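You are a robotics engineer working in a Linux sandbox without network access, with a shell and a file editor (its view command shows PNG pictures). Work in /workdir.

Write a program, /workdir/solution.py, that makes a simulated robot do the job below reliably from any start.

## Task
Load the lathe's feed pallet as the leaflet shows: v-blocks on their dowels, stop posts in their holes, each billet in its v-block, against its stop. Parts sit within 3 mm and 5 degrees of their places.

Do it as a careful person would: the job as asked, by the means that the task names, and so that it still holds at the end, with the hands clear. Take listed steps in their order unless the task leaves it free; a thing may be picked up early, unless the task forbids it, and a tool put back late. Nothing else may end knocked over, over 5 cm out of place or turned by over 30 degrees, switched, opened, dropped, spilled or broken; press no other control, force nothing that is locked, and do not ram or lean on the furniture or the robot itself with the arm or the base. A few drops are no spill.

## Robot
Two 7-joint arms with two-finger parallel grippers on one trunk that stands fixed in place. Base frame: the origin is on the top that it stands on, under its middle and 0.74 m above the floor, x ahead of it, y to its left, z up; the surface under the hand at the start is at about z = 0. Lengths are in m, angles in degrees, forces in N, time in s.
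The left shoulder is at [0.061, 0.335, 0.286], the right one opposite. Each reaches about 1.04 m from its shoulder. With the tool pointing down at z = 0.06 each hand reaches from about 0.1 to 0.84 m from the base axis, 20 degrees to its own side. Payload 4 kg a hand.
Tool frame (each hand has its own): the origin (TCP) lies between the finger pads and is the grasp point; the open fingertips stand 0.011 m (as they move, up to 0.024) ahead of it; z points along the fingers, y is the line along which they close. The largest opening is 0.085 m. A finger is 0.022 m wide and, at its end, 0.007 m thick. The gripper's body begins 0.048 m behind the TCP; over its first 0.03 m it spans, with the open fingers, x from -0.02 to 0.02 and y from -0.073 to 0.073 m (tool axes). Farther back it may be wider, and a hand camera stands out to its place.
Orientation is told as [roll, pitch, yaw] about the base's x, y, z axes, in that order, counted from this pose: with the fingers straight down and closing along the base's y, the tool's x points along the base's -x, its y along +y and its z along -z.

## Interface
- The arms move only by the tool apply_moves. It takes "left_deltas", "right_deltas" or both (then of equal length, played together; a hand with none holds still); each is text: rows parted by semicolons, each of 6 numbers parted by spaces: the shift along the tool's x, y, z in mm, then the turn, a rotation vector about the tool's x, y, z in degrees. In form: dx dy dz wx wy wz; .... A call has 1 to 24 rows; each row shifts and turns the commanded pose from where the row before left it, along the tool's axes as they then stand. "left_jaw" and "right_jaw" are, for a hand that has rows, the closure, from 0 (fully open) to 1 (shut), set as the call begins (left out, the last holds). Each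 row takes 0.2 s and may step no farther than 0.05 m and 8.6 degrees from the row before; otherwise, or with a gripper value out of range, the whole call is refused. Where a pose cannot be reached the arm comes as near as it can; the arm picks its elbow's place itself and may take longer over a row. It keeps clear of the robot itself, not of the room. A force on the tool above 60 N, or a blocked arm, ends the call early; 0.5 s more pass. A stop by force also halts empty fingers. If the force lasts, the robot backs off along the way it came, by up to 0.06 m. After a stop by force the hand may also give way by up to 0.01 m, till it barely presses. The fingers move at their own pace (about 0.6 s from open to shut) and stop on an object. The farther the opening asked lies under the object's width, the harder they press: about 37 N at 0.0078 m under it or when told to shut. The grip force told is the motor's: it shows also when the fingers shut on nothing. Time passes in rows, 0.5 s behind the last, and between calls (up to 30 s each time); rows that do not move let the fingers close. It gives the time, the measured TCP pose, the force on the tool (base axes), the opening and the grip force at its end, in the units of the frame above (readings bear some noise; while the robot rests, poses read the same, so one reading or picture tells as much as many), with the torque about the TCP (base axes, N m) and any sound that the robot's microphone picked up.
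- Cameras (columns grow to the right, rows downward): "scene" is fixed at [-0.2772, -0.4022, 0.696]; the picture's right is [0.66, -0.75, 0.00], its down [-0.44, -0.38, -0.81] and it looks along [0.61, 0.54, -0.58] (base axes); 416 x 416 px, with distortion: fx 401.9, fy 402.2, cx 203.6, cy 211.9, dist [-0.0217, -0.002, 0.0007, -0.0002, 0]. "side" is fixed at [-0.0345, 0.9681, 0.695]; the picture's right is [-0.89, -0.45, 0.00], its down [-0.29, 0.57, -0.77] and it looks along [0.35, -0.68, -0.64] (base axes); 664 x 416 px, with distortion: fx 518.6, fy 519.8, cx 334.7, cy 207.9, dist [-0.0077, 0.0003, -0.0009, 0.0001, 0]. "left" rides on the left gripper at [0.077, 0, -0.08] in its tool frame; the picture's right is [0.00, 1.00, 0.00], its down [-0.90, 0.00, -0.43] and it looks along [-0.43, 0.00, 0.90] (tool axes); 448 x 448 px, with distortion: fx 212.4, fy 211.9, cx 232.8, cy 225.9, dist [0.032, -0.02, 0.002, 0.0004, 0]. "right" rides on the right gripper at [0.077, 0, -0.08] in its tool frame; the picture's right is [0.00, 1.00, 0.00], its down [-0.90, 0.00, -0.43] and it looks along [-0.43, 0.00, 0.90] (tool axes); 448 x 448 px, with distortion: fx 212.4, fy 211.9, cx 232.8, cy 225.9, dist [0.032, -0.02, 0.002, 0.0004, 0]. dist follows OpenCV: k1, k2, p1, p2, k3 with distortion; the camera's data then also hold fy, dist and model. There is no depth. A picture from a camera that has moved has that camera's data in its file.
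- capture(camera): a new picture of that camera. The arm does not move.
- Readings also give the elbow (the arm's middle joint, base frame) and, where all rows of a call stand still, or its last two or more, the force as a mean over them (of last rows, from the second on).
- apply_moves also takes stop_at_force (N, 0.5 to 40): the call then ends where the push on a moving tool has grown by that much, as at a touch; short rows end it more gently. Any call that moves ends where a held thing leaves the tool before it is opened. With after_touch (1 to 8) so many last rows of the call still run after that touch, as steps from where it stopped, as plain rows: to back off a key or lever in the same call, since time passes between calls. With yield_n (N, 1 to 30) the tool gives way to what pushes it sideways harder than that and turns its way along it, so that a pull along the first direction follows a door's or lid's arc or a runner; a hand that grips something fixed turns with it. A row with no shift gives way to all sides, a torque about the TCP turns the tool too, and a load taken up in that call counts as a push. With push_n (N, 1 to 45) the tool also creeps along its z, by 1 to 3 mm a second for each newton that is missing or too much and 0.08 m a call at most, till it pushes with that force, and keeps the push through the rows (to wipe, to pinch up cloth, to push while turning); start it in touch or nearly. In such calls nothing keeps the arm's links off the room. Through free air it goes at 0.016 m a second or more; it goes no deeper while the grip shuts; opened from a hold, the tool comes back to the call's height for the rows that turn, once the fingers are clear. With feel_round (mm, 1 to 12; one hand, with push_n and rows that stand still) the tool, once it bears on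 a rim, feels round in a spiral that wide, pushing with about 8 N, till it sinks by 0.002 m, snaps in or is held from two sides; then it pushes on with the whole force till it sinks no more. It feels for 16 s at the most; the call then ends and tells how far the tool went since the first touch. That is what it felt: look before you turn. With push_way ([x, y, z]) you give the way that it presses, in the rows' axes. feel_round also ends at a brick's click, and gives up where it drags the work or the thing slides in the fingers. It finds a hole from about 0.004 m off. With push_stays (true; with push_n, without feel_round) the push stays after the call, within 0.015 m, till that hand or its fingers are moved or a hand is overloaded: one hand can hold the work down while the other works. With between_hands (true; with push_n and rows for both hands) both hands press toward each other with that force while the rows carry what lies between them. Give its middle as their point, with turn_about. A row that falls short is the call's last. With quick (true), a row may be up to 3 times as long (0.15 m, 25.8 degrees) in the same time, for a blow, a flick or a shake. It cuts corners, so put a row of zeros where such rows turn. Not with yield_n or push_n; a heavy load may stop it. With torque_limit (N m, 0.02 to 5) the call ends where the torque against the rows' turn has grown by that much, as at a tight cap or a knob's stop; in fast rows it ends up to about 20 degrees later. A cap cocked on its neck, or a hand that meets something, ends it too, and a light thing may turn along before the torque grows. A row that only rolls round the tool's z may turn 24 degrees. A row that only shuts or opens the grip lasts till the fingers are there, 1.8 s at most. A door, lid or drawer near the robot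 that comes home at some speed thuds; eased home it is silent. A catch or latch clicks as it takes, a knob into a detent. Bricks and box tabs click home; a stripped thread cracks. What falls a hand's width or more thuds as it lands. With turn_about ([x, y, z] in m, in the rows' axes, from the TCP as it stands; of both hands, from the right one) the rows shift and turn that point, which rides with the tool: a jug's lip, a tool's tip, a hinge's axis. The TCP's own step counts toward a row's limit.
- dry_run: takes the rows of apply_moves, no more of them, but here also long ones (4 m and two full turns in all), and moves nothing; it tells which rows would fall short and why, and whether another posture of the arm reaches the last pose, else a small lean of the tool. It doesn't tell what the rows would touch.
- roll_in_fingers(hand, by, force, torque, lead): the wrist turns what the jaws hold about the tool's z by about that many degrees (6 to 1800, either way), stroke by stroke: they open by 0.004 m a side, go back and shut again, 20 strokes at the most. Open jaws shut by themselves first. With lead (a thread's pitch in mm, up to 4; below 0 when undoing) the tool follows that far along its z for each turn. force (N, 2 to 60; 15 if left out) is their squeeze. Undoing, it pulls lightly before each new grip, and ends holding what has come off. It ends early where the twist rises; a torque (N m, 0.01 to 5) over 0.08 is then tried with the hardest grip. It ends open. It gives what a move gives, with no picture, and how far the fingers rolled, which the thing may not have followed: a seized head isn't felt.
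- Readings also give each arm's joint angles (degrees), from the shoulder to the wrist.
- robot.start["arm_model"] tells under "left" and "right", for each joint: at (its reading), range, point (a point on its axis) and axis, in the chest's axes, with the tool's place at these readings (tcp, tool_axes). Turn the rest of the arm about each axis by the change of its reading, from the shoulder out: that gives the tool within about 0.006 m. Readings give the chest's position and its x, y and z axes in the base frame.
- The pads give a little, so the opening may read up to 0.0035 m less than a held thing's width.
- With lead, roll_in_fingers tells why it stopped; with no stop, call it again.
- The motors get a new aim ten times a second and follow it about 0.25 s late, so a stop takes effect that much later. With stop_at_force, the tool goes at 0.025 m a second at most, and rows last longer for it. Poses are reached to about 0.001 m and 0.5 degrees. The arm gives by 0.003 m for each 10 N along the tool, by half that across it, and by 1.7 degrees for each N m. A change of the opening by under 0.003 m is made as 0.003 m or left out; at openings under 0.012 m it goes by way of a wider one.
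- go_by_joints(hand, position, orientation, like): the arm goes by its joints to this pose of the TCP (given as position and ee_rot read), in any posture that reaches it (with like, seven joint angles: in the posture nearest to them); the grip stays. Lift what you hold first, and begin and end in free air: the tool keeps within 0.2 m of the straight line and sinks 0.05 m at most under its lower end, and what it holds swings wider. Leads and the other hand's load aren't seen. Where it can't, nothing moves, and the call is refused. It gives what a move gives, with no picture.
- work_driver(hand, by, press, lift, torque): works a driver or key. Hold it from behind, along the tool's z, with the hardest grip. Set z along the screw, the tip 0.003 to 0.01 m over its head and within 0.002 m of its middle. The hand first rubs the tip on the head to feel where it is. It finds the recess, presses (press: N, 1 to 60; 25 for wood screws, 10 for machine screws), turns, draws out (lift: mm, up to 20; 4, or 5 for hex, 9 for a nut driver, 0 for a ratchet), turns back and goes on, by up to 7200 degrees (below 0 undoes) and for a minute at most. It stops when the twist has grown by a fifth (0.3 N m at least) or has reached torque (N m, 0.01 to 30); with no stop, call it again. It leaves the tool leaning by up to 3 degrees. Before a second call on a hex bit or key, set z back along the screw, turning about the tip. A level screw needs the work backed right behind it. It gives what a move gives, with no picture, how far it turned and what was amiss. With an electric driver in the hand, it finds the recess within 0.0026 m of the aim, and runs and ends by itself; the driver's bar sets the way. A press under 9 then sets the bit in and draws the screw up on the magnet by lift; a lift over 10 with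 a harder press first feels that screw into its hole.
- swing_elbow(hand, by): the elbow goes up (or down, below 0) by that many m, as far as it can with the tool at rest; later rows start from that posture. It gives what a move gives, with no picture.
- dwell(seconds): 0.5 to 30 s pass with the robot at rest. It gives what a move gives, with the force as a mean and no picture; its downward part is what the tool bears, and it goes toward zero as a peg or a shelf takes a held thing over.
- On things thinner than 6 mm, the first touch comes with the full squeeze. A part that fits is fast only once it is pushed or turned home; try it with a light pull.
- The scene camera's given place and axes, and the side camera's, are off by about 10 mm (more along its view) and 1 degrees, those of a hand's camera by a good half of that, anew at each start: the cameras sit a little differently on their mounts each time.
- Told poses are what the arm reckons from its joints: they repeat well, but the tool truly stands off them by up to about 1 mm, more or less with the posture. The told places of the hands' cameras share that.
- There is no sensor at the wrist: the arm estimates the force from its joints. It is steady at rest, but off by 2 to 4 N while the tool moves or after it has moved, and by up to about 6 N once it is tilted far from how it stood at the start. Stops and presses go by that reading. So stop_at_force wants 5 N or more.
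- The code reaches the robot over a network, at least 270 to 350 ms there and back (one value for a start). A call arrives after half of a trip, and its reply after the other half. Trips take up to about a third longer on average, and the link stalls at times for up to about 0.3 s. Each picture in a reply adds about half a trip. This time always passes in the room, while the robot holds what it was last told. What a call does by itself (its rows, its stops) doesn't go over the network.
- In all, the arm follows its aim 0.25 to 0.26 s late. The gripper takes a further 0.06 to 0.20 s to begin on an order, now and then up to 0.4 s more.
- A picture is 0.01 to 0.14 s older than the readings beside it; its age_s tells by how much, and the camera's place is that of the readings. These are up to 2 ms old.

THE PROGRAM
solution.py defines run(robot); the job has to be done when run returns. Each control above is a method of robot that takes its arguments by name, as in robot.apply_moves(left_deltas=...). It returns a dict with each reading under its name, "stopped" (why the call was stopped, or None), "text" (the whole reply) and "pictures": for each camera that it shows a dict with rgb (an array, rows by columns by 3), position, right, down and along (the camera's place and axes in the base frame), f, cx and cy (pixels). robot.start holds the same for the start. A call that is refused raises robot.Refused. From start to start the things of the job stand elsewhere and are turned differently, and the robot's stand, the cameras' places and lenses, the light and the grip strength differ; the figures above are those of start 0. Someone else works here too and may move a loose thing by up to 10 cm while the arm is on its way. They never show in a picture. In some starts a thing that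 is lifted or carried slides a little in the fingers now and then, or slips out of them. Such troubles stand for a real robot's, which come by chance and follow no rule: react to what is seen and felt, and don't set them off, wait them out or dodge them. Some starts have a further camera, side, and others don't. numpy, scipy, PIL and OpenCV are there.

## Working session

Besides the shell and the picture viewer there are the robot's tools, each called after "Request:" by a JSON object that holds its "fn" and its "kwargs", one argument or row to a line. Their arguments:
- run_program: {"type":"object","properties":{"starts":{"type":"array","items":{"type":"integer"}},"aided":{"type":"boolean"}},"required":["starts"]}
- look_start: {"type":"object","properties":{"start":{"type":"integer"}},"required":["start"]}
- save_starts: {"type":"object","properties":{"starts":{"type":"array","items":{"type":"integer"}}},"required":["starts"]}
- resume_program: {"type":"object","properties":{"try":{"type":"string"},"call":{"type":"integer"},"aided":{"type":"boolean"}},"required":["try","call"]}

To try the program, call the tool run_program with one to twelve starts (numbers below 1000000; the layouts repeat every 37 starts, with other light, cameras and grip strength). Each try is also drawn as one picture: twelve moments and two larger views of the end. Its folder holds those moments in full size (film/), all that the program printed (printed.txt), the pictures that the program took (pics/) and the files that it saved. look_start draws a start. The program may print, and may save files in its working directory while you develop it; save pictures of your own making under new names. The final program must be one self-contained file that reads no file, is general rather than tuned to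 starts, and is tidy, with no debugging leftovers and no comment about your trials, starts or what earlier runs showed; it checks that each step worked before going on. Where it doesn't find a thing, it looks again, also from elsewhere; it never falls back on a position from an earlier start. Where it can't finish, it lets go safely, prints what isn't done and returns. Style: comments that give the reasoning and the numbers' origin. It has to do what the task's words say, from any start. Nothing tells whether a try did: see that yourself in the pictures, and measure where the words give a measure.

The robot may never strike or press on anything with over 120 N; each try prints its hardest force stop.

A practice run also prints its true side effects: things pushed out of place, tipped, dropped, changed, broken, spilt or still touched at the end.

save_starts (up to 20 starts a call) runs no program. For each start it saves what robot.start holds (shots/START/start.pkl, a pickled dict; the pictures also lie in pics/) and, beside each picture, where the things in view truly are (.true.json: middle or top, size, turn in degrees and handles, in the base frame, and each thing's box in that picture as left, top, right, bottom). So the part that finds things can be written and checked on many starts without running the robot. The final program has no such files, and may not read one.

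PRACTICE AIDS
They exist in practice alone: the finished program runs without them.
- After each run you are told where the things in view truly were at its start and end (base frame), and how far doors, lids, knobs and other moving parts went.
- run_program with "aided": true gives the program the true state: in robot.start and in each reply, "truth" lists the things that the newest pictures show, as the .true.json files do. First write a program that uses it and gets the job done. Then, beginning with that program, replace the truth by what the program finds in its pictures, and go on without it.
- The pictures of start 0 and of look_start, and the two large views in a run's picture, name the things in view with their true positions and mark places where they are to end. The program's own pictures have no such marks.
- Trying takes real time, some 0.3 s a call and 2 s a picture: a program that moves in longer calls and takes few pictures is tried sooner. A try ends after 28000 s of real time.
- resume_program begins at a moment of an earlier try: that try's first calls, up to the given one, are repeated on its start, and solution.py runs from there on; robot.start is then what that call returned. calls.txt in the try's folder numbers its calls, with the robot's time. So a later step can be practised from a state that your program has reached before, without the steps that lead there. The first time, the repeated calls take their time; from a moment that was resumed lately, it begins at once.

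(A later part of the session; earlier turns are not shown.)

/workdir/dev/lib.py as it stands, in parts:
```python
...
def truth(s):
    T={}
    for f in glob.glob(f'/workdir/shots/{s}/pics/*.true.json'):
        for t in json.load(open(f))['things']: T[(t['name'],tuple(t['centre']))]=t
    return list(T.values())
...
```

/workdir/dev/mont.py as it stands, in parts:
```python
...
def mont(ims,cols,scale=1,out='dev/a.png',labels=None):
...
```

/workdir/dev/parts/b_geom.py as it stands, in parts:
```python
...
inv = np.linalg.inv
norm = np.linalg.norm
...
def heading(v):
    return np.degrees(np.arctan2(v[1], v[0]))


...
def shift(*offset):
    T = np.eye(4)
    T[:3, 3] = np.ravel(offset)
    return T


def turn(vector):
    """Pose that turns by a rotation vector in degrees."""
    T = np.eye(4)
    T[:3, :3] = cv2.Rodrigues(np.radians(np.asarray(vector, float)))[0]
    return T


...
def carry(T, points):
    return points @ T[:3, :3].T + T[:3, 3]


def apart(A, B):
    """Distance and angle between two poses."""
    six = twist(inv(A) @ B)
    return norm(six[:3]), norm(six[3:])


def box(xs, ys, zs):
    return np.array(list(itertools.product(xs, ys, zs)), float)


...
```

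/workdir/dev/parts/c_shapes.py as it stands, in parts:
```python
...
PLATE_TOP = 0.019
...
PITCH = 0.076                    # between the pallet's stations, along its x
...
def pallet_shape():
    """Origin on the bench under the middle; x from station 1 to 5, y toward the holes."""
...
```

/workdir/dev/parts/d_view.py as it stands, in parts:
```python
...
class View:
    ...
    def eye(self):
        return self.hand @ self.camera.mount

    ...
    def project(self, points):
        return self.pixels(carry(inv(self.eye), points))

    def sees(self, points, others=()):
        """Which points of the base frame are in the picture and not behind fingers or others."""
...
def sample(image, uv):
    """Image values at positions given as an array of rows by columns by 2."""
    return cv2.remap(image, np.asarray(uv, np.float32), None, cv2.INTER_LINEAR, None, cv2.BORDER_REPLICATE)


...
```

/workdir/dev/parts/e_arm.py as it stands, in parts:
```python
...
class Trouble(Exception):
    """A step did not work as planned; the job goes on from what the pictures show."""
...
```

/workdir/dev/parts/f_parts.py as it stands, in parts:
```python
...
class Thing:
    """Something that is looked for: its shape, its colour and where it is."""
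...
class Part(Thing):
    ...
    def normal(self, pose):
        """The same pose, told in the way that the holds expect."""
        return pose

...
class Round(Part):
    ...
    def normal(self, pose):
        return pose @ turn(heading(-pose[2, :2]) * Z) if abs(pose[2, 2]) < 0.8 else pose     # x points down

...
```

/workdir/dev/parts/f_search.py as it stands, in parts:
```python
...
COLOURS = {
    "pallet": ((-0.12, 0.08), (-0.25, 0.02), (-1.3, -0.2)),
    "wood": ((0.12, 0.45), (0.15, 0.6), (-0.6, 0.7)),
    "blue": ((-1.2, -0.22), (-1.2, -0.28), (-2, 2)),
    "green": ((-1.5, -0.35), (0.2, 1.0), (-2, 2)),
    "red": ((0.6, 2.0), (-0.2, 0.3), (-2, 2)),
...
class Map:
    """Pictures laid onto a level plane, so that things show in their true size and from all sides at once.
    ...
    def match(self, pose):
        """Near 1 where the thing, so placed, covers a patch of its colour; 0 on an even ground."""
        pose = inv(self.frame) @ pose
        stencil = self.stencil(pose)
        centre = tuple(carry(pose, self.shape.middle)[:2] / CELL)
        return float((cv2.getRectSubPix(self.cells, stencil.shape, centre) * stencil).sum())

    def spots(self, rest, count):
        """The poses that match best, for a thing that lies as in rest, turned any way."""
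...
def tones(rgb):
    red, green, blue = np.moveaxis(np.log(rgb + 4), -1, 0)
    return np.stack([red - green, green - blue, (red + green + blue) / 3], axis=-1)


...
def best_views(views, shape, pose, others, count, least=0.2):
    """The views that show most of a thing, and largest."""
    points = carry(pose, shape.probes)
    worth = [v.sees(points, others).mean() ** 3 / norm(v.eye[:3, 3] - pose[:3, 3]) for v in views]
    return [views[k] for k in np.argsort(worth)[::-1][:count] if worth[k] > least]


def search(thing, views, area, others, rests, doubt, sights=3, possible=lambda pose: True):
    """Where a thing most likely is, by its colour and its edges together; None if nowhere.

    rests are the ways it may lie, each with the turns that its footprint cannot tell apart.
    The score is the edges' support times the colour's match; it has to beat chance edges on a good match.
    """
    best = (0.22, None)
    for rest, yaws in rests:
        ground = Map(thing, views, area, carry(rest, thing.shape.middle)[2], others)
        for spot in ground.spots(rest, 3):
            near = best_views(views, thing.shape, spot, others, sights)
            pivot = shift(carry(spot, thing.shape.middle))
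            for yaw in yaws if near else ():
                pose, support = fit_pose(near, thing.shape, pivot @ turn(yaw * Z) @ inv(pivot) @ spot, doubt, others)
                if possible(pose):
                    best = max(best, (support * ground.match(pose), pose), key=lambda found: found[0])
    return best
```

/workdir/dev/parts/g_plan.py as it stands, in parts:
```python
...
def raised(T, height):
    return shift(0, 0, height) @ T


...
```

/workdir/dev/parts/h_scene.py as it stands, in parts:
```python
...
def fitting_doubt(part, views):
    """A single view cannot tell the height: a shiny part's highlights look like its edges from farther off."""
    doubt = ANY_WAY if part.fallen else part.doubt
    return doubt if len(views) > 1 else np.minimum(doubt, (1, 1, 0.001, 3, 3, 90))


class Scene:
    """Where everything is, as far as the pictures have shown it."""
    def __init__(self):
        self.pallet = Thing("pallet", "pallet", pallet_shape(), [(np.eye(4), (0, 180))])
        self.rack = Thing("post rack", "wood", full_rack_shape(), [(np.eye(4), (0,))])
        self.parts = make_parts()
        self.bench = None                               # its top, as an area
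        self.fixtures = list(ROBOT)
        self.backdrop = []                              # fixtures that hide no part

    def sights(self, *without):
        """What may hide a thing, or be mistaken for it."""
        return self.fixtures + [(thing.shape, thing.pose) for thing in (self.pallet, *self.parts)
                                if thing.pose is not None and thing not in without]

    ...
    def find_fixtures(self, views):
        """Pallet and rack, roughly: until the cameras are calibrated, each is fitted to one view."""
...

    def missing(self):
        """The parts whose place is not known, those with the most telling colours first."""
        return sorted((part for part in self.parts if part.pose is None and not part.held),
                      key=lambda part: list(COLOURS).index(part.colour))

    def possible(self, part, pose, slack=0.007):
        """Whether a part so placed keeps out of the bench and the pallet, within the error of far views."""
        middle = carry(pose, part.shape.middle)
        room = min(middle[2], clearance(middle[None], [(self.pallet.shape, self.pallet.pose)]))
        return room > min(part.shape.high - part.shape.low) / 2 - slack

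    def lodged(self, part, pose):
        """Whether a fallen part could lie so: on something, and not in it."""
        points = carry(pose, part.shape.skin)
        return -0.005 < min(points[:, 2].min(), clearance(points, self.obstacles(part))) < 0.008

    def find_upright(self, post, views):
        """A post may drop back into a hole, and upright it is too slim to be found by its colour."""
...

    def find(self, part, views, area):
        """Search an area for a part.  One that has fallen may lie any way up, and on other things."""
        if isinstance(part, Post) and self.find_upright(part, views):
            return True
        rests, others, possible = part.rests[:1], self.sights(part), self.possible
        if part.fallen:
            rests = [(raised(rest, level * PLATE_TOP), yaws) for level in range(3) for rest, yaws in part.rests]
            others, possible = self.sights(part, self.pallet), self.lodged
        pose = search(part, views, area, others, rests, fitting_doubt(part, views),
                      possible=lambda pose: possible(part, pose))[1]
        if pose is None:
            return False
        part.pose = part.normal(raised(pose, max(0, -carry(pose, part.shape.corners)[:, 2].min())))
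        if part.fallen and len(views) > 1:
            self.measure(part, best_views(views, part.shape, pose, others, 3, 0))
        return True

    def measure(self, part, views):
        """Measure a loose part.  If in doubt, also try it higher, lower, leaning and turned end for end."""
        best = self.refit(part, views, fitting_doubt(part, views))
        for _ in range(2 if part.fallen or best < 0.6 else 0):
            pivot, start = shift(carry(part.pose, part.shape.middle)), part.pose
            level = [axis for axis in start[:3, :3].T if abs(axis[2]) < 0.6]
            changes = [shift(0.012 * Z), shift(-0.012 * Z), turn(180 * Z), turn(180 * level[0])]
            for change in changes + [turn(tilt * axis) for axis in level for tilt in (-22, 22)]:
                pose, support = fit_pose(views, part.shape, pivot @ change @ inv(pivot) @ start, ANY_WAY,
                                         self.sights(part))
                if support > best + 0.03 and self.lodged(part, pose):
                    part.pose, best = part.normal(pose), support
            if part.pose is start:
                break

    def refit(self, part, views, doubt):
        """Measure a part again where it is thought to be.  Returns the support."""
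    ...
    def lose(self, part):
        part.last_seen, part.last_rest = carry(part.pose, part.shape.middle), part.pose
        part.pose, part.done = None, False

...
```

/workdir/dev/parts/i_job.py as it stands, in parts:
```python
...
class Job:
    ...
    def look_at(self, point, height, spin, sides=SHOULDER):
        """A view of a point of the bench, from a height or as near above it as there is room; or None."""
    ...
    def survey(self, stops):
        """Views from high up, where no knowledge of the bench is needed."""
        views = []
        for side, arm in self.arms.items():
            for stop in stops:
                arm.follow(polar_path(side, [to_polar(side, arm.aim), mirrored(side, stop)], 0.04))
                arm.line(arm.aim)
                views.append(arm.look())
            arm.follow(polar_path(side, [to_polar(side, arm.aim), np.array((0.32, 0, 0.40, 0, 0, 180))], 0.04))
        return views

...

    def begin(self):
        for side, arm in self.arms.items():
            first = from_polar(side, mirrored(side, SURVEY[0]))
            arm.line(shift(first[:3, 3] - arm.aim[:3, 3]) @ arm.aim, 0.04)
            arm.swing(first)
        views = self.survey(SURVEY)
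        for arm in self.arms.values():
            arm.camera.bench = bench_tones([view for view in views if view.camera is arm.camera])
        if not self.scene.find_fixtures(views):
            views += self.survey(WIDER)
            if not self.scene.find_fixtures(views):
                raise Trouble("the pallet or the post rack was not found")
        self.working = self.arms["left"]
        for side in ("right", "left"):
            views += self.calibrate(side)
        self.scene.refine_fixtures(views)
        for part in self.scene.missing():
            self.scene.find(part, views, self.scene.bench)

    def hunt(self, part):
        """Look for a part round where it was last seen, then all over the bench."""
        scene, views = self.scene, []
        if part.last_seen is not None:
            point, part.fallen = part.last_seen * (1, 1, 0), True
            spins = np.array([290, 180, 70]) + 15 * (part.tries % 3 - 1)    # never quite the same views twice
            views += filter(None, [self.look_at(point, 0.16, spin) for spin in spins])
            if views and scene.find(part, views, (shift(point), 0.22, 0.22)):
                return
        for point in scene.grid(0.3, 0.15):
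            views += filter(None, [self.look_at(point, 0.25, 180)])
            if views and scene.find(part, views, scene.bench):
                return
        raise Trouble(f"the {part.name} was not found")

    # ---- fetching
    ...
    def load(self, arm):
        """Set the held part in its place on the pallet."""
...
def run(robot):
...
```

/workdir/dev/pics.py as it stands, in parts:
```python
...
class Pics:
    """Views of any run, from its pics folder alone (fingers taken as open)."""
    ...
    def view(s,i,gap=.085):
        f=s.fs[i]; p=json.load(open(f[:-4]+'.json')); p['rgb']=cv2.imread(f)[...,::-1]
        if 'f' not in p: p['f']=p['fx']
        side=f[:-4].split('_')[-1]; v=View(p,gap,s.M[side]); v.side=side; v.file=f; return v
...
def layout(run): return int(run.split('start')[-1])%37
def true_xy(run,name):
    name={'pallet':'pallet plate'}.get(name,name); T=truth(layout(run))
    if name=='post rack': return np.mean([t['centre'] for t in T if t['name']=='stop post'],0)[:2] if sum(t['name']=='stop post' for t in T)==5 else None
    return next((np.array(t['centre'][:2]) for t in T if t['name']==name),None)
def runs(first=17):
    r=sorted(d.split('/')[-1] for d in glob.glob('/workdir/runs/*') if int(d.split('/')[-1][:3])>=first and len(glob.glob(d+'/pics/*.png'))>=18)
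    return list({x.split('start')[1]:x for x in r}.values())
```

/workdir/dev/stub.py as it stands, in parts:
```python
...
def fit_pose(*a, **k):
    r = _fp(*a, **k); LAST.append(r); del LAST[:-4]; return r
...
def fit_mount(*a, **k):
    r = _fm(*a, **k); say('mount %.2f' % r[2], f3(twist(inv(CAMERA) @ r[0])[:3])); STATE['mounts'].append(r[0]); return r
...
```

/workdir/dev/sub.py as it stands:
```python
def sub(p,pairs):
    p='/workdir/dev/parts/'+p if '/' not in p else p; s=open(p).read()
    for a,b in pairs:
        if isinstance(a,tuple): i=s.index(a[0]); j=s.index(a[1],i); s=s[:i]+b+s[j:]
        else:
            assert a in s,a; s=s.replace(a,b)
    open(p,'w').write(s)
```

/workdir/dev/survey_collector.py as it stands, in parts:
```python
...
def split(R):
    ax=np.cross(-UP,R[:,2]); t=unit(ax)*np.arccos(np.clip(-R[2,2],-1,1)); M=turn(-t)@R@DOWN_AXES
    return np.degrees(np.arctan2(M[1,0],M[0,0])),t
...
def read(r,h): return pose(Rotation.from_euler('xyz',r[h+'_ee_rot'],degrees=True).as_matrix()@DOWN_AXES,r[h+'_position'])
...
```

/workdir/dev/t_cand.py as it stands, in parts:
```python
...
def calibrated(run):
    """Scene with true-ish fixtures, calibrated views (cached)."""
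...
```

```bash
cd /workdir && for f in runs/02[0-5]_*/log.txt runs/019_*/log.txt; do awk -v r=$(echo $f | cut -d/ -f2) '/HUNT/{h=1; print r, $0; next} h&&/search|refit|TROUBLE|GONE/{print "     ",substr($0,1,110)} h&&/plan /{h=0}' $f; done | cut -c1-125 | head -150
```

```text
020_start29 59 142s HUNT blue v-block
      66 160s search blue v-block 0.65 (457.4 473.9 16.0) up(0.0 0.0 1.0) err(-0.6 -0.1 -1.0) tilt 0
      66 160s refit blue v-block 0.81 moved(0.0 -0.0 -0.5)0.0deg err(-0.6 -0.1 -1.0) tilt 0
020_start34 260 509s HUNT aluminium billet
      266 525s search aluminium billet 0.40 (380.4 -110.1 33.1) up(-1.0 -0.0 -0.0) err(0.4 -0.1 -0.9) tilt 0
      266 525s refit aluminium billet 0.69 moved(-0.0 0.0 -0.1)0.2deg err(0.4 -0.0 -0.9) tilt 0
020_start42 106 247s HUNT blue v-block
      114 270s search blue v-block 0.65 (688.7 141.9 17.8) up(-0.0 0.0 1.0) err(0.7 -0.1 0.8) tilt 0
      114 270s refit blue v-block 0.78 moved(0.0 -0.0 0.0)0.0deg err(0.7 -0.1 0.8) tilt 0
020_start42 171 404s HUNT red v-block
      177 418s search red v-block 0.52 (891.0 -244.0 18.0) up(0.0 -0.0 1.0) err(2.0 1.0 2.0) tilt 0
      177 418s refit red v-block 0.77 moved(-0.1 -0.0 0.1)0.1deg err(1.9 1.0 2.1) tilt 0
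020_start42 178 434s HUNT red v-block
      185 451s search red v-block 0.53 (891.7 -244.3 17.1) up(-0.0 -0.0 1.0) err(2.7 0.7 1.1) tilt 0
      185 451s refit red v-block 0.79 moved(-0.1 0.0 0.1)0.1deg err(2.6 0.7 1.2) tilt 0
020_start42 186 468s HUNT red v-block
      193 486s search red v-block 0.52 (891.7 -243.8 17.0) up(-0.0 -0.0 1.0) err(2.7 1.2 1.0) tilt 0
      193 486s refit red v-block 0.79 moved(-0.1 0.2 0.1)0.1deg err(2.6 1.3 1.1) tilt 0
020_start42 193 486s HUNT red v-block
      200 520s search red v-block 0.53 (891.4 -243.8 17.5) up(-0.0 -0.0 1.0) err(2.4 1.2 1.5) tilt 0
      200 520s refit red v-block 0.77 moved(-0.1 0.0 0.1)0.1deg err(2.3 1.2 1.6) tilt 0
020_start42 201 536s HUNT red v-block
      208 554s search red v-block 0.50 (891.1 -243.2 17.7) up(-0.0 0.0 1.0) err(2.1 1.8 1.7) tilt 0
      208 554s refit red v-block 0.78 moved(-0.0 -0.5 -0.1)0.3deg err(2.1 1.3 1.6) tilt 0
020_start50 164 333s HUNT stop post 1
021_start116 161 433s HUNT red v-block
      170 460s search red v-block 0.49 (889.3 -244.9 15.9) up(-0.0 -0.0 1.0) err(0.3 0.1 -0.1) tilt 0
      170 460s refit red v-block 0.75 moved(0.0 -0.0 -0.0)0.1deg err(0.3 0.0 -0.1) tilt 0
021_start116 171 491s HUNT red v-block
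      178 509s search red v-block 0.49 (889.3 -244.8 16.3) up(-0.0 -0.0 1.0) err(0.3 0.2 0.3) tilt 0
      178 509s refit red v-block 0.75 moved(-0.2 0.1 0.2)0.1deg err(0.1 0.3 0.5) tilt 0
021_start116 179 541s HUNT red v-block
      186 559s search red v-block 0.49 (889.0 -244.7 16.3) up(-0.0 -0.0 1.0) err(-0.0 0.3 0.3) tilt 0
      186 559s refit red v-block 0.74 moved(-0.1 0.1 0.1)0.1deg err(-0.2 0.3 0.4) tilt 0
021_start116 186 559s HUNT red v-block
      193 606s search red v-block 0.49 (889.6 -245.0 15.8) up(-0.0 -0.0 1.0) err(0.6 -0.0 -0.2) tilt 0
      193 606s refit red v-block 0.75 moved(-0.1 0.0 -0.2)0.1deg err(0.5 0.0 -0.2) tilt 0
021_start116 194 637s HUNT red v-block
      201 654s search red v-block 0.49 (889.5 -245.3 15.6) up(-0.0 0.0 1.0) err(0.5 -0.3 -0.4) tilt 0
      201 654s refit red v-block 0.75 moved(-0.3 0.2 -0.1)0.3deg err(0.3 -0.1 -0.3) tilt 0
021_start153 49 106s HUNT red v-block
      51 123s search red v-block 0.22 None 
      53 127s search red v-block 0.22 None 
      55 130s search red v-block 0.22 None 
      57 133s search red v-block 0.22 None 
      60 143s search red v-block 0.22 None 
      62 147s search red v-block 0.22 None 
      64 151s search red v-block 0.22 None 
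      66 154s search red v-block 0.67 (890.2 -243.7 15.6) up(0.0 0.0 1.0) err(1.2 1.3 -0.4) tilt 0
021_start153 181 453s HUNT red v-block
      187 467s search red v-block 0.53 (891.0 -245.0 15.3) up(-0.0 -0.0 1.0) err(2.0 0.0 -0.7) tilt 0
      187 467s refit red v-block 0.82 moved(0.0 -0.0 -0.7)0.1deg err(2.1 0.0 -0.8) tilt 0
021_start153 187 467s HUNT red v-block
      194 516s search red v-block 0.54 (891.2 -245.1 15.1) up(-0.0 -0.0 1.0) err(2.2 -0.1 -0.9) tilt 0
      194 516s refit red v-block 0.82 moved(-0.0 -0.0 -0.7)0.1deg err(2.1 -0.1 -0.9) tilt 0
021_start153 195 548s HUNT red v-block
      202 566s search red v-block 0.55 (890.7 -244.7 15.7) up(-0.0 -0.0 1.0) err(1.7 0.3 -0.3) tilt 0
      202 566s refit red v-block 0.83 moved(0.0 -0.0 -0.1)0.1deg err(1.7 0.2 -0.3) tilt 0
021_start153 203 597s HUNT red v-block
      210 615s search red v-block 0.54 (890.5 -244.7 15.7) up(-0.0 -0.0 1.0) err(1.5 0.3 -0.3) tilt 0
      210 615s refit red v-block 0.82 moved(0.0 -0.1 -0.2)0.1deg err(1.5 0.3 -0.3) tilt 0
021_start5 154 411s HUNT red v-block
      160 425s search red v-block 0.52 (889.6 -245.7 15.9) up(-0.0 -0.0 1.0) err(0.6 -0.7 -0.1) tilt 0
      160 425s refit red v-block 0.78 moved(-0.0 -0.0 -0.1)0.0deg err(0.6 -0.8 -0.1) tilt 0
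021_start5 161 453s HUNT red v-block
      168 471s search red v-block 0.53 (889.2 -245.6 16.3) up(-0.0 -0.0 1.0) err(0.2 -0.6 0.3) tilt 0
      168 471s refit red v-block 0.80 moved(0.0 -0.0 -0.0)0.1deg err(0.3 -0.7 0.3) tilt 0
021_start5 169 503s HUNT red v-block
      176 521s search red v-block 0.52 (889.6 -245.7 16.2) up(-0.0 -0.0 1.0) err(0.6 -0.7 0.2) tilt 0
      176 521s refit red v-block 0.78 moved(-0.1 0.1 0.1)0.2deg err(0.5 -0.6 0.3) tilt 0
021_start5 176 521s HUNT red v-block
      183 570s search red v-block 0.53 (889.2 -245.3 16.5) up(-0.0 -0.0 1.0) err(0.2 -0.3 0.5) tilt 0
      183 570s refit red v-block 0.79 moved(-0.1 0.0 0.1)0.0deg err(0.1 -0.3 0.5) tilt 0
021_start5 194 642s HUNT red v-block
      203 671s search red v-block 0.48 (913.3 -249.5 15.9) up(-0.0 -0.0 1.0) err(0.3 -1.5 -0.1) tilt 0
      203 671s refit red v-block 0.77 moved(-0.1 0.1 -0.1)0.3deg err(0.2 -1.4 -0.0) tilt 0
021_start79 50 109s HUNT red v-block
      52 127s search red v-block 0.22 None 
      54 131s search red v-block 0.22 None 
      56 134s search red v-block 0.22 None 
      58 137s search red v-block 0.22 None 
      61 148s search red v-block 0.22 None 
      63 152s search red v-block 0.22 None 
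      65 155s search red v-block 0.22 None 
      67 158s search red v-block 0.67 (891.9 -245.8 15.7) up(0.0 0.0 1.0) err(2.9 -0.8 -0.3) tilt 0
021_start79 176 459s HUNT red v-block
      182 473s search red v-block 0.54 (890.3 -244.5 15.6) up(-0.0 -0.0 1.0) err(1.3 0.5 -0.4) tilt 0
      182 473s refit red v-block 0.82 moved(-0.1 0.0 -0.1)0.1deg err(1.3 0.6 -0.4) tilt 0
021_start79 182 473s HUNT red v-block
      189 522s search red v-block 0.56 (890.4 -244.4 15.5) up(-0.0 0.0 1.0) err(1.4 0.6 -0.5) tilt 0
      189 522s refit red v-block 0.83 moved(-0.0 0.0 -0.1)0.1deg err(1.4 0.6 -0.4) tilt 0
021_start79 190 554s HUNT red v-block
      197 572s search red v-block 0.56 (890.7 -244.8 15.3) up(-0.0 0.0 1.0) err(1.7 0.2 -0.7) tilt 0
      197 572s refit red v-block 0.85 moved(0.0 -0.0 -0.5)0.0deg err(1.7 0.2 -0.8) tilt 0
021_start79 198 603s HUNT red v-block
      205 621s search red v-block 0.55 (890.6 -244.6 15.3) up(-0.0 -0.0 1.0) err(1.6 0.4 -0.7) tilt 0
      205 621s refit red v-block 0.83 moved(-0.0 0.0 -0.5)0.1deg err(1.6 0.4 -0.7) tilt 0
023_start116 50 103s HUNT red v-block
      52 118s search red v-block 0.22 None 
      54 122s search red v-block 0.22 None 
      56 126s search red v-block 0.22 None 
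      58 129s search red v-block 0.22 None 
      61 139s search red v-block 0.22 None 
      63 143s search red v-block 0.22 None 
      65 146s search red v-block 0.22 None 
      67 149s search red v-block 0.58 (888.7 -244.4 15.4) up(0.0 0.0 1.0) err(-0.3 0.6 -0.6) tilt 0
023_start116 139 406s HUNT green v-block
      146 419s search green v-block 0.62 (866.3 152.5 13.0) up(-0.0 -0.0 1.0) err(0.3 -0.5 -0.0) tilt 0
      146 419s refit green v-block 0.74 moved(-0.0 0.0 -0.3)0.0deg err(0.2 -0.5 0.0) tilt 0
023_start116 191 571s HUNT red v-block
      204 621s search red v-block 0.54 (871.2 -160.3 17.2) up(-0.0 0.0 1.0) err(-0.8 0.7 1.2) tilt 0
      204 621s refit red v-block 0.73 moved(-0.0 -0.4 -0.1)0.3deg err(-0.8 0.3 1.0) tilt 0
023_start190 160 443s HUNT red v-block
      173 495s search red v-block 0.54 (873.0 -160.8 16.4) up(-0.0 0.0 1.0) err(0.0 0.2 0.4) tilt 0
      173 495s refit red v-block 0.73 moved(0.0 -0.0 0.0)0.1deg err(0.0 0.2 0.4) tilt 0
023_start5 127 409s HUNT green v-block
      134 423s search green v-block 0.63 (866.0 153.0 13.1) up(-0.0 -0.0 1.0) err(0.0 -1.0 0.1) tilt 0
      134 423s refit green v-block 0.76 moved(0.0 -0.0 -0.2)0.0deg err(0.0 -1.0 0.1) tilt 0
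023_start5 179 582s HUNT red v-block
      192 634s search red v-block 0.51 (871.7 -161.2 16.1) up(-0.0 -0.0 1.0) err(-0.3 -0.2 0.1) tilt 0
      192 634s refit red v-block 0.73 moved(-0.1 -0.4 -0.1)0.6deg err(-0.3 -0.7 -0.0) tilt 0
023_start79 50 109s HUNT red v-block
      52 125s search red v-block 0.22 None 
      54 129s search red v-block 0.22 None 
      56 132s search red v-block 0.22 None 
      58 135s search red v-block 0.22 None 
      61 146s search red v-block 0.22 None 
      63 150s search red v-block 0.22 None 
      65 153s search red v-block 0.22 None 
      67 156s search red v-block 0.67 (891.5 -245.6 15.6) up(0.0 0.0 1.0) err(2.5 -0.6 -0.4) tilt 0
023_start79 139 415s HUNT green v-block
      146 429s search green v-block 0.67 (864.7 153.3 12.7) up(-0.0 -0.0 1.0) err(0.7 0.3 -0.3) tilt 0
      146 429s refit green v-block 0.79 moved(-0.0 -0.0 -0.6)0.2deg err(0.7 0.2 -0.3) tilt 0
023_start79 195 589s HUNT red v-block
      208 640s search red v-block 0.60 (871.1 -161.2 16.2) up(-0.0 0.0 1.0) err(0.1 -0.2 0.2) tilt 0
      208 640s refit red v-block 0.80 moved(-0.0 0.0 0.0)0.1deg err(0.1 -0.2 0.2) tilt 0
023_start79 341 927s HUNT aluminium billet
      348 946s search aluminium billet 0.44 (241.1 3.0 34.0) up(-1.0 0.0 -0.1) err(0.1 0.0 0.0) tilt 105
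      348 946s refit aluminium billet 0.70 moved(0.0 0.0 -0.1)0.0deg err(0.1 0.0 -0.1) tilt 105
024_start227 211 482s HUNT red v-block
      237 536s search red v-block 0.59 (868.4 -159.5 15.7) up(0.0 -0.0 1.0) err(-1.6 1.5 -0.3) tilt 0
      237 536s refit red v-block 0.74 moved(0.1 0.0 -0.7)0.3deg err(-1.5 1.5 -0.8) tilt 0
024_start227 256 581s HUNT red v-block
      268 606s search red v-block 0.61 (533.4 154.1 34.2) up(0.0 0.0 1.0) err(0.4 1.1 -0.8) tilt 0
      268 606s refit red v-block 0.79 moved(-0.0 -0.1 0.1)0.3deg err(0.4 1.1 -0.7) tilt 0
024_start227 299 669s HUNT stop post 1
      311 692s search stop post 1 0.49 (424.2 -75.4 9.7) up(-1.0 -0.0 -0.0) err(-1.8 -0.4 1.7) tilt 90
      311 692s refit stop post 1 0.70 moved(-0.1 0.1 0.0)0.4deg err(-1.9 -0.3 1.7) tilt 90
024_start227 437 916s HUNT aluminium billet
      443 928s search aluminium billet 0.39 (241.3 -29.3 33.6) up(-1.0 0.0 0.0) err(0.3 0.7 -0.4) tilt 8
```

```bash
cd /workdir && cat dev/sub.py && grep -n "missing()\|search(" dev/parts/*.py && cat > dev/x.py <<'EOF'
import sys; sys.path.insert(0,'/workdir/dev')
from sub import sub
sub('f_search',[
(('def search(thing','    return best\n'),'''def search(thing, views, area, others, rests, doubt, possible, rough=False):
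    """Where a thing most likely is, by its colour and its edges together; None if nowhere.

    rests are the ways it may lie, each with the turns that its footprint cannot tell apart.
    possible(pose, support) sifts the fits.  The score is the edges' support times the
    colour's match; it has to beat chance edges on a good match.  Rough views, of cameras
    not yet calibrated, disagree by up to 20 mm: one of them is fitted, and the colour
    is judged where they agree.
    """
    best = (0.22, None)
    for rest, yaws in rests:
        ground = Map(thing, views, area, carry(rest, thing.shape.middle)[2], others)
        for spot in ground.spots(rest, 6):      # a billet gives up to two patches as white as the white block
            near = best_views(views, thing.shape, spot, others, 1 if rough else 3)
            pivot = shift(carry(spot, thing.shape.middle))
            for yaw in yaws if near else ():
                pose, support = fit_pose(near, thing.shape, pivot @ turn(yaw * Z) @ inv(pivot) @ spot, doubt, others)
                if possible(pose, support):
                    best = max(best, (support * ground.match(spot if rough else pose), pose), key=lambda fit: fit[0])
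''')])
EOF
sed -n 1,30p dev/sub.py >/dev/null
```

```text
def sub(p,pairs):
    p='/workdir/dev/parts/'+p if '/' not in p else p; s=open(p).read()
    for a,b in pairs:
        if isinstance(a,tuple): i=s.index(a[0]); j=s.index(a[1],i); s=s[:i]+b+s[j:]
        else:
            assert a in s,a; s=s.replace(a,b)
    open(p,'w').write(s)
dev/parts/f_parts.py:8:        self.rests = rests      # how it may lie on the bench, the usual way first; see search()
dev/parts/f_search.py:107:def search(thing, views, area, others, rests, doubt, sights=3, possible=lambda pose: True):
dev/parts/h_scene.py:62:                pose = search(thing, views, area, self.sights(), thing.rests, doubt, 1)[1]
dev/parts/h_scene.py:124:        pose = search(part, views, area, others, rests, fitting_doubt(part, views),
dev/parts/h_scene.py:208:            pose = search(pallet, [view], (pallet.pose, 0.34, 0.24), [*self.fixtures, *held], pallet.rests,
dev/parts/i_job.py:116:        for part in self.scene.missing():
```

```bash
cd /workdir && cat > dev/x.py <<'EOF'
import sys; sys.path.insert(0,'/workdir/dev')
from sub import sub
sub('f_search.py',[
(('def search(thing','    return best\n'),'''def search(thing, views, area, others, rests, doubt, sift=lambda pose, support: True, rough=False):
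    """Where a thing most likely is, by its colour and its edges together; None if nowhere.

    rests are the ways it may lie, each with the turns that its footprint cannot tell apart.
    The score is the edges' support times the colour's match; it has to beat chance edges on
    a good match.  Rough views, from cameras not yet calibrated, disagree by up to 20 mm:
    the edges of only one are fitted, and the colour is judged where they agree.
    """
    best = (0.22, None)
    for rest, yaws in rests:
        ground = Map(thing, views, area, carry(rest, thing.shape.middle)[2], others)
        for spot in ground.spots(rest, 6):      # two billets give up to four patches as white as the white block
            near = best_views(views, thing.shape, spot, others, 1 if rough else 3)
            pivot = shift(carry(spot, thing.shape.middle))
            for yaw in yaws if near else ():
                pose, support = fit_pose(near, thing.shape, pivot @ turn(yaw * Z) @ inv(pivot) @ spot, doubt, others)
                if sift(pose, support):
                    best = max(best, (support * ground.match(spot if rough else pose), pose), key=lambda fit: fit[0])
''')])
sub('h_scene.py',[
('''        self.pallet = Thing("pallet", "pallet", pallet_shape(), [(np.eye(4), (0, 180))])
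''','''        # Shadows have the pallet's colour too, so its footprint may be found some degrees askew.
        self.pallet = Thing("pallet", "pallet", pallet_shape(), [(np.eye(4), (0, 6, -6, 180, 186, 174))])
'''),
('pose = search(thing, views, area, self.sights(), thing.rests, doubt, 1)[1]','pose = search(thing, views, area, self.sights(), thing.rests, doubt, rough=True)[1]'),
(('    def missing(self):','    def possible(self'),''),
(('    def find(self, part, views, area):','        for _ in range(2 if part.fallen'),'''    def find(self, part, views, area):
        """Search an area for a part.  One that has fallen may lie any way up, and on other things."""
        def sift(pose, support):
            return self.lodged(part, pose) if part.fallen else support > part.faint and self.possible(part, pose)

        if isinstance(part, Post) and self.find_upright(part, views):
            return True
        rests, others = part.rests[:1], self.sights(part)
        if part.fallen:
            rests = [(raised(rest, level * PLATE_TOP), yaws) for level in range(3) for rest, yaws in part.rests]
            others = self.sights(part, self.pallet)
        pose = search(part, views, area, others, rests, fitting_doubt(part, views), sift)[1]
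        if pose is None:
            return False
        part.pose = part.normal(raised(pose, max(0, -carry(pose, part.shape.corners)[:, 2].min())))
        if part.fallen and len(views) > 1:      # it may be leaning, so its support is judged only after measuring
            if self.measure(part, best_views(views, part.shape, pose, others, 3, 0)) <= part.faint:
                part.pose = None
        return part.pose is not None

    def find_all(self, views):
        """Search anew for the loose blocks and billets, those with the most telling colours first."""
        loose = [part for part in self.parts if not (part.done or part.held or isinstance(part, Post))]
        for part in loose:
            if part.pose is not None:
                self.lose(part)
        for part in sorted(loose, key=lambda part: list(COLOURS).index(part.colour)):
            self.find(part, views, self.bench)

    def measure(self, part, views):
        """Measure a loose part; returns the support.  In doubt, also try it higher, lower, leaning and reversed."""
        best = self.refit(part, views, fitting_doubt(part, views))
'''),
('''            if part.pose is start:
                break
''','''            if part.pose is start:
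                break
        return best
'''),
])
sub('i_job.py',[
('''        for part in self.scene.missing():
            self.scene.find(part, views, self.scene.bench)
''','''        self.scene.find_all(views)
'''),
('''        raise Trouble(f"the {part.name} was not found")
''','''        scene.find_all(views)       # it may have been taken for another part
        raise Trouble(f"the {part.name} was not found")
'''),
(('        views = []\n        for stops in (((0.20','    def begin(self)'),'''        views, fits = [], []
        for stops in (((0.20, 180), (0.13, 280), (0.12, 180), (0.13, 80)), ((0.16, 130), (0.16, 230))):
            views += filter(None, [self.look_at(pallet.pose[:3, 3], *stop, [side]) for stop in stops])
            for flip in (0, 180) if len(views) > 2 else ():
                fits.append(fit_mount(views, pallet.shape, pallet.pose @ turn(flip * Z)))
                if fits[-1][2] > 0.7:
                    arm.camera.mount, pallet.pose, _ = fits[-1]
                    return views
        mount, pose, support = max(fits, key=lambda fit: fit[2], default=(None, None, 0))
        if support < 0.6:       # a blurred camera may not reach 0.7, but a wrong fit stays under this
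            raise Trouble(f"the {side} camera could not be calibrated on the pallet")
        arm.camera.mount, pallet.pose = mount, pose
        return views

'''),
])
EOF
python3 dev/x.py && grep -n "def calibrate" -A22 dev/parts/i_job.py
```

```text
87:    def calibrate(self, side):
88-        """Find where a camera sits on its hand, from views of the pallet's rings from three sides."""
89-        arm, pallet = self.arms[side], self.scene.pallet
90-        views, fits = [], []
91-        for stops in (((0.20, 180), (0.13, 280), (0.12, 180), (0.13, 80)), ((0.16, 130), (0.16, 230))):
92-            views += filter(None, [self.look_at(pallet.pose[:3, 3], *stop, [side]) for stop in stops])
93-            for flip in (0, 180) if len(views) > 2 else ():
94-                fits.append(fit_mount(views, pallet.shape, pallet.pose @ turn(flip * Z)))
95-                if fits[-1][2] > 0.7:
96-                    arm.camera.mount, pallet.pose, _ = fits[-1]
97-                    return views
98-        mount, pose, support = max(fits, key=lambda fit: fit[2], default=(None, None, 0))
99-        if support < 0.6:       # a blurred camera may not reach 0.7, but a wrong fit stays under this
100-            raise Trouble(f"the {side} camera could not be calibrated on the pallet")
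101-        arm.camera.mount, pallet.pose = mount, pose
102-        return views
103-
104-    def begin(self):
105-        for side, arm in self.arms.items():
106-            first = from_polar(side, mirrored(side, SURVEY[0]))
107-            arm.line(shift(first[:3, 3] - arm.aim[:3, 3]) @ arm.aim, 0.04)
108-            arm.swing(first)
109-        views = self.survey(SURVEY)
```

```bash
cd /workdir && cat > dev/t_begin.py <<'EOF'
exec(open('/workdir/dev/t_cand.py').read().split("def one(run)")[0])
_s=search; LOG=[]
def search(*a,**k):
    r=_s(*a,**k); LOG.append(r[0]); return r
def one(run):
    P=Pics(run); S=Scene(); LOG.clear(); ok=S.find_fixtures([P.view(i) for i in range(8)]); msg=[]; sc=list(LOG)
    if not ok: return run,'NO FIXTURES',None
    for th in (S.pallet,S.rack):
        t=true_xy(run,th.name)
        if t is not None and norm(th.pose[:2,3]-t)>.02: msg.append('%s off %.0f'%(th.name,1e3*norm(th.pose[:2,3]-t)))
    if not os.path.exists(f'/workdir/dev/cache/{run}.pkl'): return run,'fixtures only '+' '.join(msg),None
    rough=S.pallet.pose; S,V,P=calibrated(run); d=apart(rough,S.pallet.pose)[1]
    if d>2.5: msg.append('pallet yaw %.1f'%d)
    vs=V[-4:]; wrong=[]
    if int(run.split('start')[1])>=1000:
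        wrong=[fit_mount(vs,S.pallet.shape,S.pallet.pose@T)[2] for T in (np.eye(4),turn(180*Z),shift(PITCH*X),shift(-PITCH*X),turn(7*Z),shift(.02*Y))]
    S.find_all(V)
    for p in S.parts:
        if isinstance(p,Post): continue
        t=true_xy(run,p.name)
        if p.pose is None: msg.append('missing '+p.name)
        elif t is not None and norm(carry(p.pose,p.shape.middle)[:2]-t)>.012: msg.append('%s off %.0f'%(p.name,1e3*norm(carry(p.pose,p.shape.middle)[:2]-t)))
    return run,' '.join(msg),(sc,wrong)
if __name__=='__main__':
    from multiprocessing import Pool
    R=runs() if len(sys.argv)<2 else sys.argv[1:]; A=[];W=[]
    with Pool(2) as p:
        for r,m,x in p.imap(one,R):
            if m: print(r,m,flush=True)
            if x: A.append(x[0]); W+=[x[1]] if x[1] else []
    print('fixture scores',np.percentile(A,(0,5,50),axis=0)); print('mount true/flip/+st/-st/7deg/20mm',np.percentile(W,(0,50,100),axis=0)) if W else 0
EOF
timeout 570 python3 dev/t_begin.py $(ls runs | grep -E '^02[67]')
```

```text
027_start1012 fixtures only 
027_start1013 NO FIXTURES
fixture scores [[0.28  0.407]
 [0.339 0.428]
 [0.46  0.521]]
mount true/flip/+st/-st/7deg/20mm [[0.807 0.205 0.709 0.656 0.33  0.406]
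 [0.881 0.236 0.818 0.777 0.401 0.569]
 [0.92  0.309 0.884 0.838 0.914 0.637]]
```

```bash
cd /workdir && cat > dev/x.py <<'EOF'
exec(open('/workdir/dev/pics.py').read())
ims=[]
for run in ('027_start1013','027_start1017','018_start22'):
    P=Pics(run); V=[P.view(i) for i in range(8)]; S=Scene(); area = (shift(0.35, 0, 0), 0.65, 0.75); thing=S.pallet
    g=Map(thing,V,area,thing.shape.middle[2],S.sights()); ims.append(cv2.cvtColor((g.cells*255).astype(np.uint8),cv2.COLOR_GRAY2BGR))
    print(run,[ (t['centre'],t['yaw']) for t in truth(layout(run)) if 'pallet' in t['name']][:1])
    for spot in g.spots(np.eye(4),3):
      v=best_views(V,thing.shape,spot,S.sights(),1)[0]; print(' spot',spot[:2,3],heading(spot[:3,0]),g.match(spot))
      for y in (0, 6, -6, 180, 186, 174):
        pose,sup=fit_pose([v],thing.shape,spot@turn(y*Z),(0.006, 0.006, 0.008, 0.5, 0.5, 2),S.sights())
        if sup>.35: print('   ',y,'%.2f'%sup,pose[:3,3],heading(pose[:3,0]))
    # tones on the pallet
    t=[t for t in truth(layout(run)) if 'pallet' in t['name']][0]; T=shift(*t['centre'][:2],0)@turn(t['yaw']*Z)
    pts=carry(T,box(np.arange(-.18,.18,.01),np.arange(-.07,.03,.01),(.019,)))
    for v in V:
        q=pts[v.sees(pts)]
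        if len(q)>50: print('  tone',v.side,np.percentile(tones(sample(v.rgb,v.project(q)[None]))[0]-v.camera.bench,(10,50,90),axis=0).T.round(2).tolist())
mont(ims,3,1.5)
EOF
python3 dev/x.py
```

```text
027_start1013 [([0.326, 0.105, 0.015], -91.0)]
 spot [0.308 0.102] 96.00000000000001 0.5090797994989473
    180 0.43 [0.318 0.103 0.005] -87.1983762425722
    174 0.42 [0.319 0.104 0.005] -87.9363470792283
 spot [0.344 0.05 ] 76.0 0.4215606554902629
 spot [0.348 0.154] 100.0 0.4143793488451634
  tone left [[-0.04, -0.03, -0.01], [-0.12, -0.1, -0.08], [-0.72, -0.66, -0.61]]
  tone left [[-0.04, -0.03, -0.01], [-0.12, -0.1, -0.08], [-0.54, -0.49, -0.45]]
  tone left [[-0.04, -0.03, -0.01], [-0.11, -0.1, -0.08], [-0.57, -0.5, -0.45]]
  tone left [[-0.04, -0.03, -0.01], [-0.11, -0.1, -0.08], [-0.66, -0.57, -0.49]]
  tone right [[-0.03, -0.02, -0.01], [-0.11, -0.09, -0.08], [-0.69, -0.63, -0.55]]
  tone right [[-0.04, -0.02, -0.01], [-0.11, -0.1, -0.08], [-0.82, -0.76, -0.68]]
  tone right [[-0.03, -0.02, -0.0], [-0.1, -0.09, -0.07], [-0.87, -0.8, -0.67]]
  tone right [[-0.03, -0.02, -0.01], [-0.1, -0.09, -0.07], [-0.8, -0.76, -0.64]]
027_start1017 [([0.331, 0.193, 0.015], -87.0)]
 spot [0.324 0.206] 92.0 0.4668315074713483
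    180 0.60 [ 0.333  0.189 -0.004] -87.77452667777585
    186 0.39 [ 0.329  0.189 -0.003] -84.9315251404473
    174 0.60 [ 0.333  0.189 -0.004] -87.88263161085037
 spot [0.328 0.138] 92.0 0.42014500400776017
    174 0.47 [0.337 0.114 0.   ] -88.28383412918292
 spot [0.324 0.318] 108.0 0.34587184390767833
  tone left [[-0.03, -0.02, -0.01], [-0.11, -0.1, -0.08], [-0.64, -0.56, -0.52]]
  tone left [[-0.03, -0.02, -0.01], [-0.11, -0.1, -0.08], [-0.64, -0.52, -0.44]]
  tone left [[-0.03, -0.02, -0.01], [-0.1, -0.1, -0.08], [-0.59, -0.47, -0.42]]
  tone left [[-0.03, -0.02, -0.01], [-0.11, -0.09, -0.08], [-0.69, -0.52, -0.41]]
  tone right [[-0.03, -0.02, -0.01], [-0.1, -0.09, -0.08], [-0.8, -0.74, -0.66]]
  tone right [[-0.03, -0.02, -0.0], [-0.1, -0.09, -0.08], [-0.74, -0.71, -0.66]]
  tone right [[-0.02, -0.02, -0.0], [-0.09, -0.08, -0.07], [-0.77, -0.72, -0.64]]
  tone right [[-0.02, -0.01, -0.0], [-0.1, -0.08, -0.07], [-0.86, -0.82, -0.76]]
018_start22 [([0.325, 0.193, 0.015], -92.0)]
 spot [0.32  0.198] 88.0 0.5316277845702926
    0 0.37 [0.327 0.188 0.001] 87.97808076912862
    6 0.37 [0.327 0.188 0.001] 88.18236719364646
    -6 0.37 [0.327 0.19  0.005] 87.8437416901476
    180 0.80 [0.327 0.188 0.003] -91.9854407517742
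    186 0.80 [0.326 0.188 0.002] -91.81746810291271
    174 0.79 [0.326 0.188 0.002] -92.09664523705722
 spot [0.32  0.138] 88.0 0.46822413101273047
    180 0.35 [0.325 0.126 0.005] -92.14685702310658
    186 0.35 [0.325 0.126 0.005] -92.04179615252886
    174 0.59 [0.322 0.114 0.001] -92.77429896216309
 spot [0.324 0.246] 88.0 0.44940374247026127
    180 0.60 [0.325 0.267 0.004] -91.96434374659766
    186 0.36 [0.331 0.262 0.001] -86.72908833916998
  tone left [[-0.04, -0.03, -0.01], [-0.1, -0.1, -0.09], [-0.57, -0.5, -0.46]]
  tone left [[-0.04, -0.02, -0.01], [-0.1, -0.09, -0.08], [-0.64, -0.51, -0.41]]
  tone left [[-0.04, -0.02, -0.01], [-0.1, -0.09, -0.08], [-0.61, -0.5, -0.44]]
  tone left [[-0.03, -0.02, -0.01], [-0.1, -0.09, -0.08], [-0.75, -0.62, -0.52]]
  tone right [[-0.02, -0.01, 0.01], [-0.1, -0.08, -0.07], [-0.89, -0.83, -0.75]]
  tone right [[-0.03, -0.01, 0.0], [-0.1, -0.09, -0.07], [-0.81, -0.78, -0.73]]
  tone right [[-0.03, -0.01, 0.0], [-0.09, -0.08, -0.06], [-0.87, -0.82, -0.76]]
  tone right [[-0.02, -0.01, 0.0], [-0.09, -0.08, -0.06], [-0.82, -0.78, -0.75]]
```

View /workdir/dev/a.png

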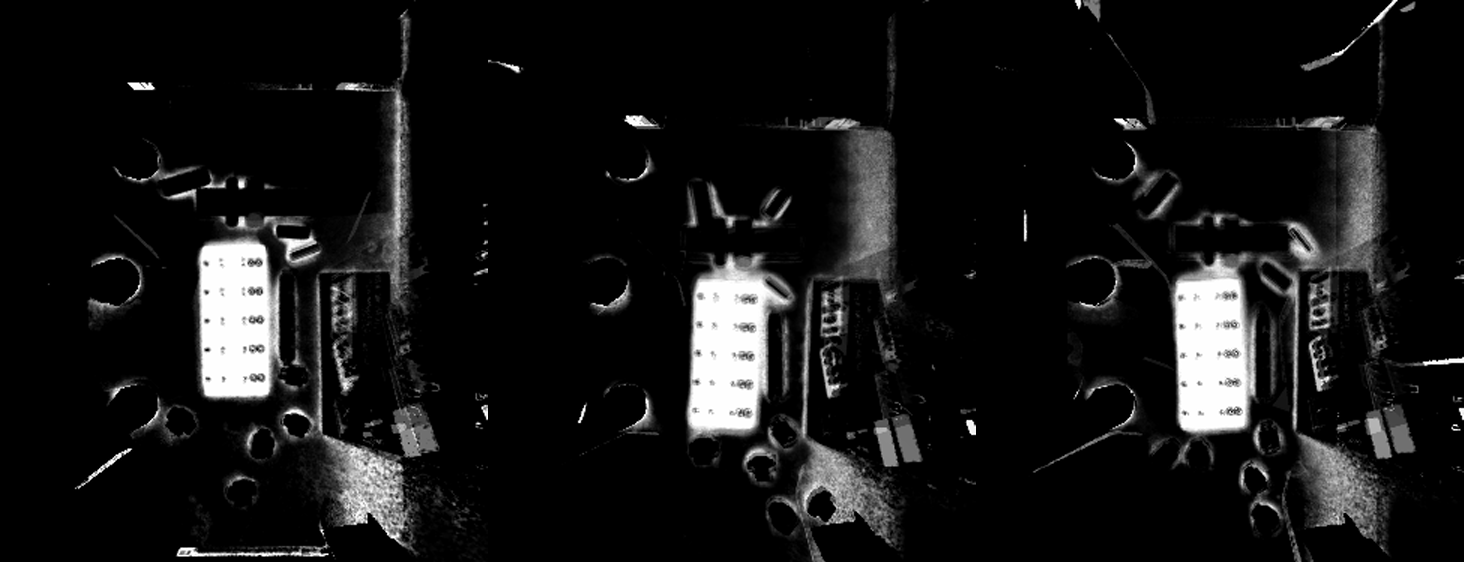

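```bash
cd /workdir && cat > dev/x.py <<'EOF'
exec(open('/workdir/dev/pics.py').read())
A=[];H=[]
for run in runs():
    P=Pics(run); V=[P.view(i) for i in range(8)]
    t=[t for t in truth(layout(run)) if 'pallet' in t['name']][0]; T=shift(*t['centre'][:2],0)@turn(t['yaw']*Z)
    pts=carry(T,box(np.arange(-.17,.17,.01),np.arange(-.05,.03,.01),(.019,)))
    ring=carry(T,box(np.arange(-.17,.17,.01),(-.1,-.095,.095,.1),(0,)))
    for v in V:
        q=pts[v.sees(pts)]
        if len(q)>100: A.append(np.median(tones(sample(v.rgb,v.project(q)[None]))[0]-v.camera.bench,axis=0))
        q=ring[v.sees(ring,[(pallet_shape.__wrapped__() if 0 else PS,T)])] if 'PS' in globals() else []
        PS=globals().get('PS') or pallet_shape()
        if len(q)>40: H.append(np.median(tones(sample(v.rgb,v.project(q)[None]))[0]-v.camera.bench,axis=0))
print(len(A),np.percentile(A,(0,1,5,50,95,99,100),axis=0)); print(len(H),np.percentile(H,(0,1,5,50,95,99,100),axis=0))
EOF
python3 dev/x.py
```

```text
502 [[-0.033 -0.106 -0.923]
 [-0.03  -0.103 -0.867]
 [-0.028 -0.101 -0.815]
 [-0.023 -0.094 -0.548]
 [-0.012 -0.079 -0.396]
 [-0.007 -0.074 -0.335]
 [-0.005 -0.067 -0.216]]
506 [[-0.012 -0.05  -0.635]
 [-0.011 -0.018 -0.384]
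 [-0.007 -0.012 -0.282]
 [-0.002 -0.004 -0.145]
 [ 0.002  0.001 -0.02 ]
 [ 0.004  0.004  0.034]
 [ 0.007  0.006  0.063]]
```

```bash
cd /workdir && cat > dev/x.py <<'EOF'
import sys; sys.path.insert(0,'/workdir/dev')
from sub import sub
sub('f_search.py',[('''    "pallet": ((-0.12, 0.08), (-0.25, 0.02), (-1.3, -0.2)),
''','''    "pallet": ((-0.12, 0.08), (-0.25, -0.04), (-1.3, -0.1)),        # bluer than the shadow round it
''')])
sub('h_scene.py',[
('''        # Shadows have the pallet's colour too, so its footprint may be found some degrees askew.
        self.pallet = Thing("pallet", "pallet", pallet_shape(), [(np.eye(4), (0, 6, -6, 180, 186, 174))])
''','''        self.pallet = Thing("pallet", "pallet", pallet_shape(), [(np.eye(4), (0, 180))])
''')])
EOF
python3 dev/x.py; python3 dev/t_fixt.py && cat > dev/x.py <<'EOF'
import pickle,numpy as np
np.set_printoptions(suppress=True,linewidth=150)
O=pickle.load(open('/workdir/dev/cache/fixt.pkl','rb'))
runs=sorted({o[0] for o in O})
for name in('pallet','post rack'):
    rows=[]
    for r in runs:
        T=[o for o in O if o[0]==r and o[1]==name and o[3]==0]
        t=[o for o in T if 0<=o[5]<.04]; f=[o for o in T if o[5]>=.04]
        if not t: print('none',r,name,[np.round(o[5:],2) for o in T][:2]); continue
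        b=max(t,key=lambda o:o[6]); fs=max([o[6]*o[7] for o in f],default=0)
        rows.append((b[5],b[6],b[7],b[8],b[2],max([o[6] for o in f],default=0),fs,b[6]*b[7],b[6]*b[7]-fs))
    rows=np.array(rows); print(name,'err sup mspot mpose rank | fsup fscore | score margin')
    for q in (0,5,50,95,100): print(q,np.percentile(rows,q,axis=0).round(3))
EOF
python3 dev/x.py
```

```text
75
pallet err sup mspot mpose rank | fsup fscore | score margin
0 [0.001 0.597 0.71  0.661 0.    0.    0.    0.509 0.221]
5 [0.002 0.622 0.775 0.689 0.    0.    0.    0.528 0.269]
50 [0.005 0.729 0.865 0.833 0.    0.    0.    0.614 0.605]
95 [0.012 0.823 0.912 0.892 0.    0.51  0.342 0.716 0.71 ]
100 [0.014 0.851 0.917 0.909 0.    0.594 0.388 0.769 0.769]
post rack err sup mspot mpose rank | fsup fscore | score margin
0 [0.    0.754 0.456 0.235 0.    0.    0.    0.375 0.117]
5 [0.002 0.769 0.513 0.394 0.    0.    0.    0.415 0.225]
50 [0.005 0.822 0.661 0.61  0.    0.    0.    0.528 0.477]
95 [0.011 0.861 0.719 0.715 0.    0.539 0.236 0.613 0.613]
100 [0.012 0.885 0.811 0.794 0.    0.691 0.387 0.656 0.656]
```

```bash
cd /workdir && cat > dev/x.py <<'EOF'
import pickle,numpy as np
np.set_printoptions(suppress=True,linewidth=150)
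O=pickle.load(open('/workdir/dev/cache/fixt.pkl','rb'))
runs=sorted({o[0] for o in O})
for r in runs:
    T=[o for o in O if o[0]==r and o[1]=='post rack' and o[3]==0]
    t=[o for o in T if 0<=o[5]<.04]; f=[o for o in T if o[5]>=.04]
    b=max(t,key=lambda o:o[6]); fb=max(f,key=lambda o:o[6]*o[7],default=None)
    if fb and b[6]*b[7]-fb[6]*fb[7]<.27: print(r,np.round(b[5:],2),np.round(fb[5:],2))
EOF
python3 dev/x.py
```

```text
017_start30 [0.01 0.81 0.51 0.4  0.7 ] [0.33 0.51 0.41 0.37 0.57]
018_start11 [0.01 0.82 0.46 0.37 0.71] [0.33 0.5  0.43 0.41 0.51]
018_start17 [0.   0.82 0.66 0.68 0.69] [0.09 0.65 0.48 0.43 0.43]
019_start26 [0.   0.83 0.61 0.61 0.75] [0.04 0.69 0.56 0.5  0.57]
027_start1012 [0.01 0.84 0.48 0.24 0.73] [0.33 0.48 0.42 0.41 0.51]
```

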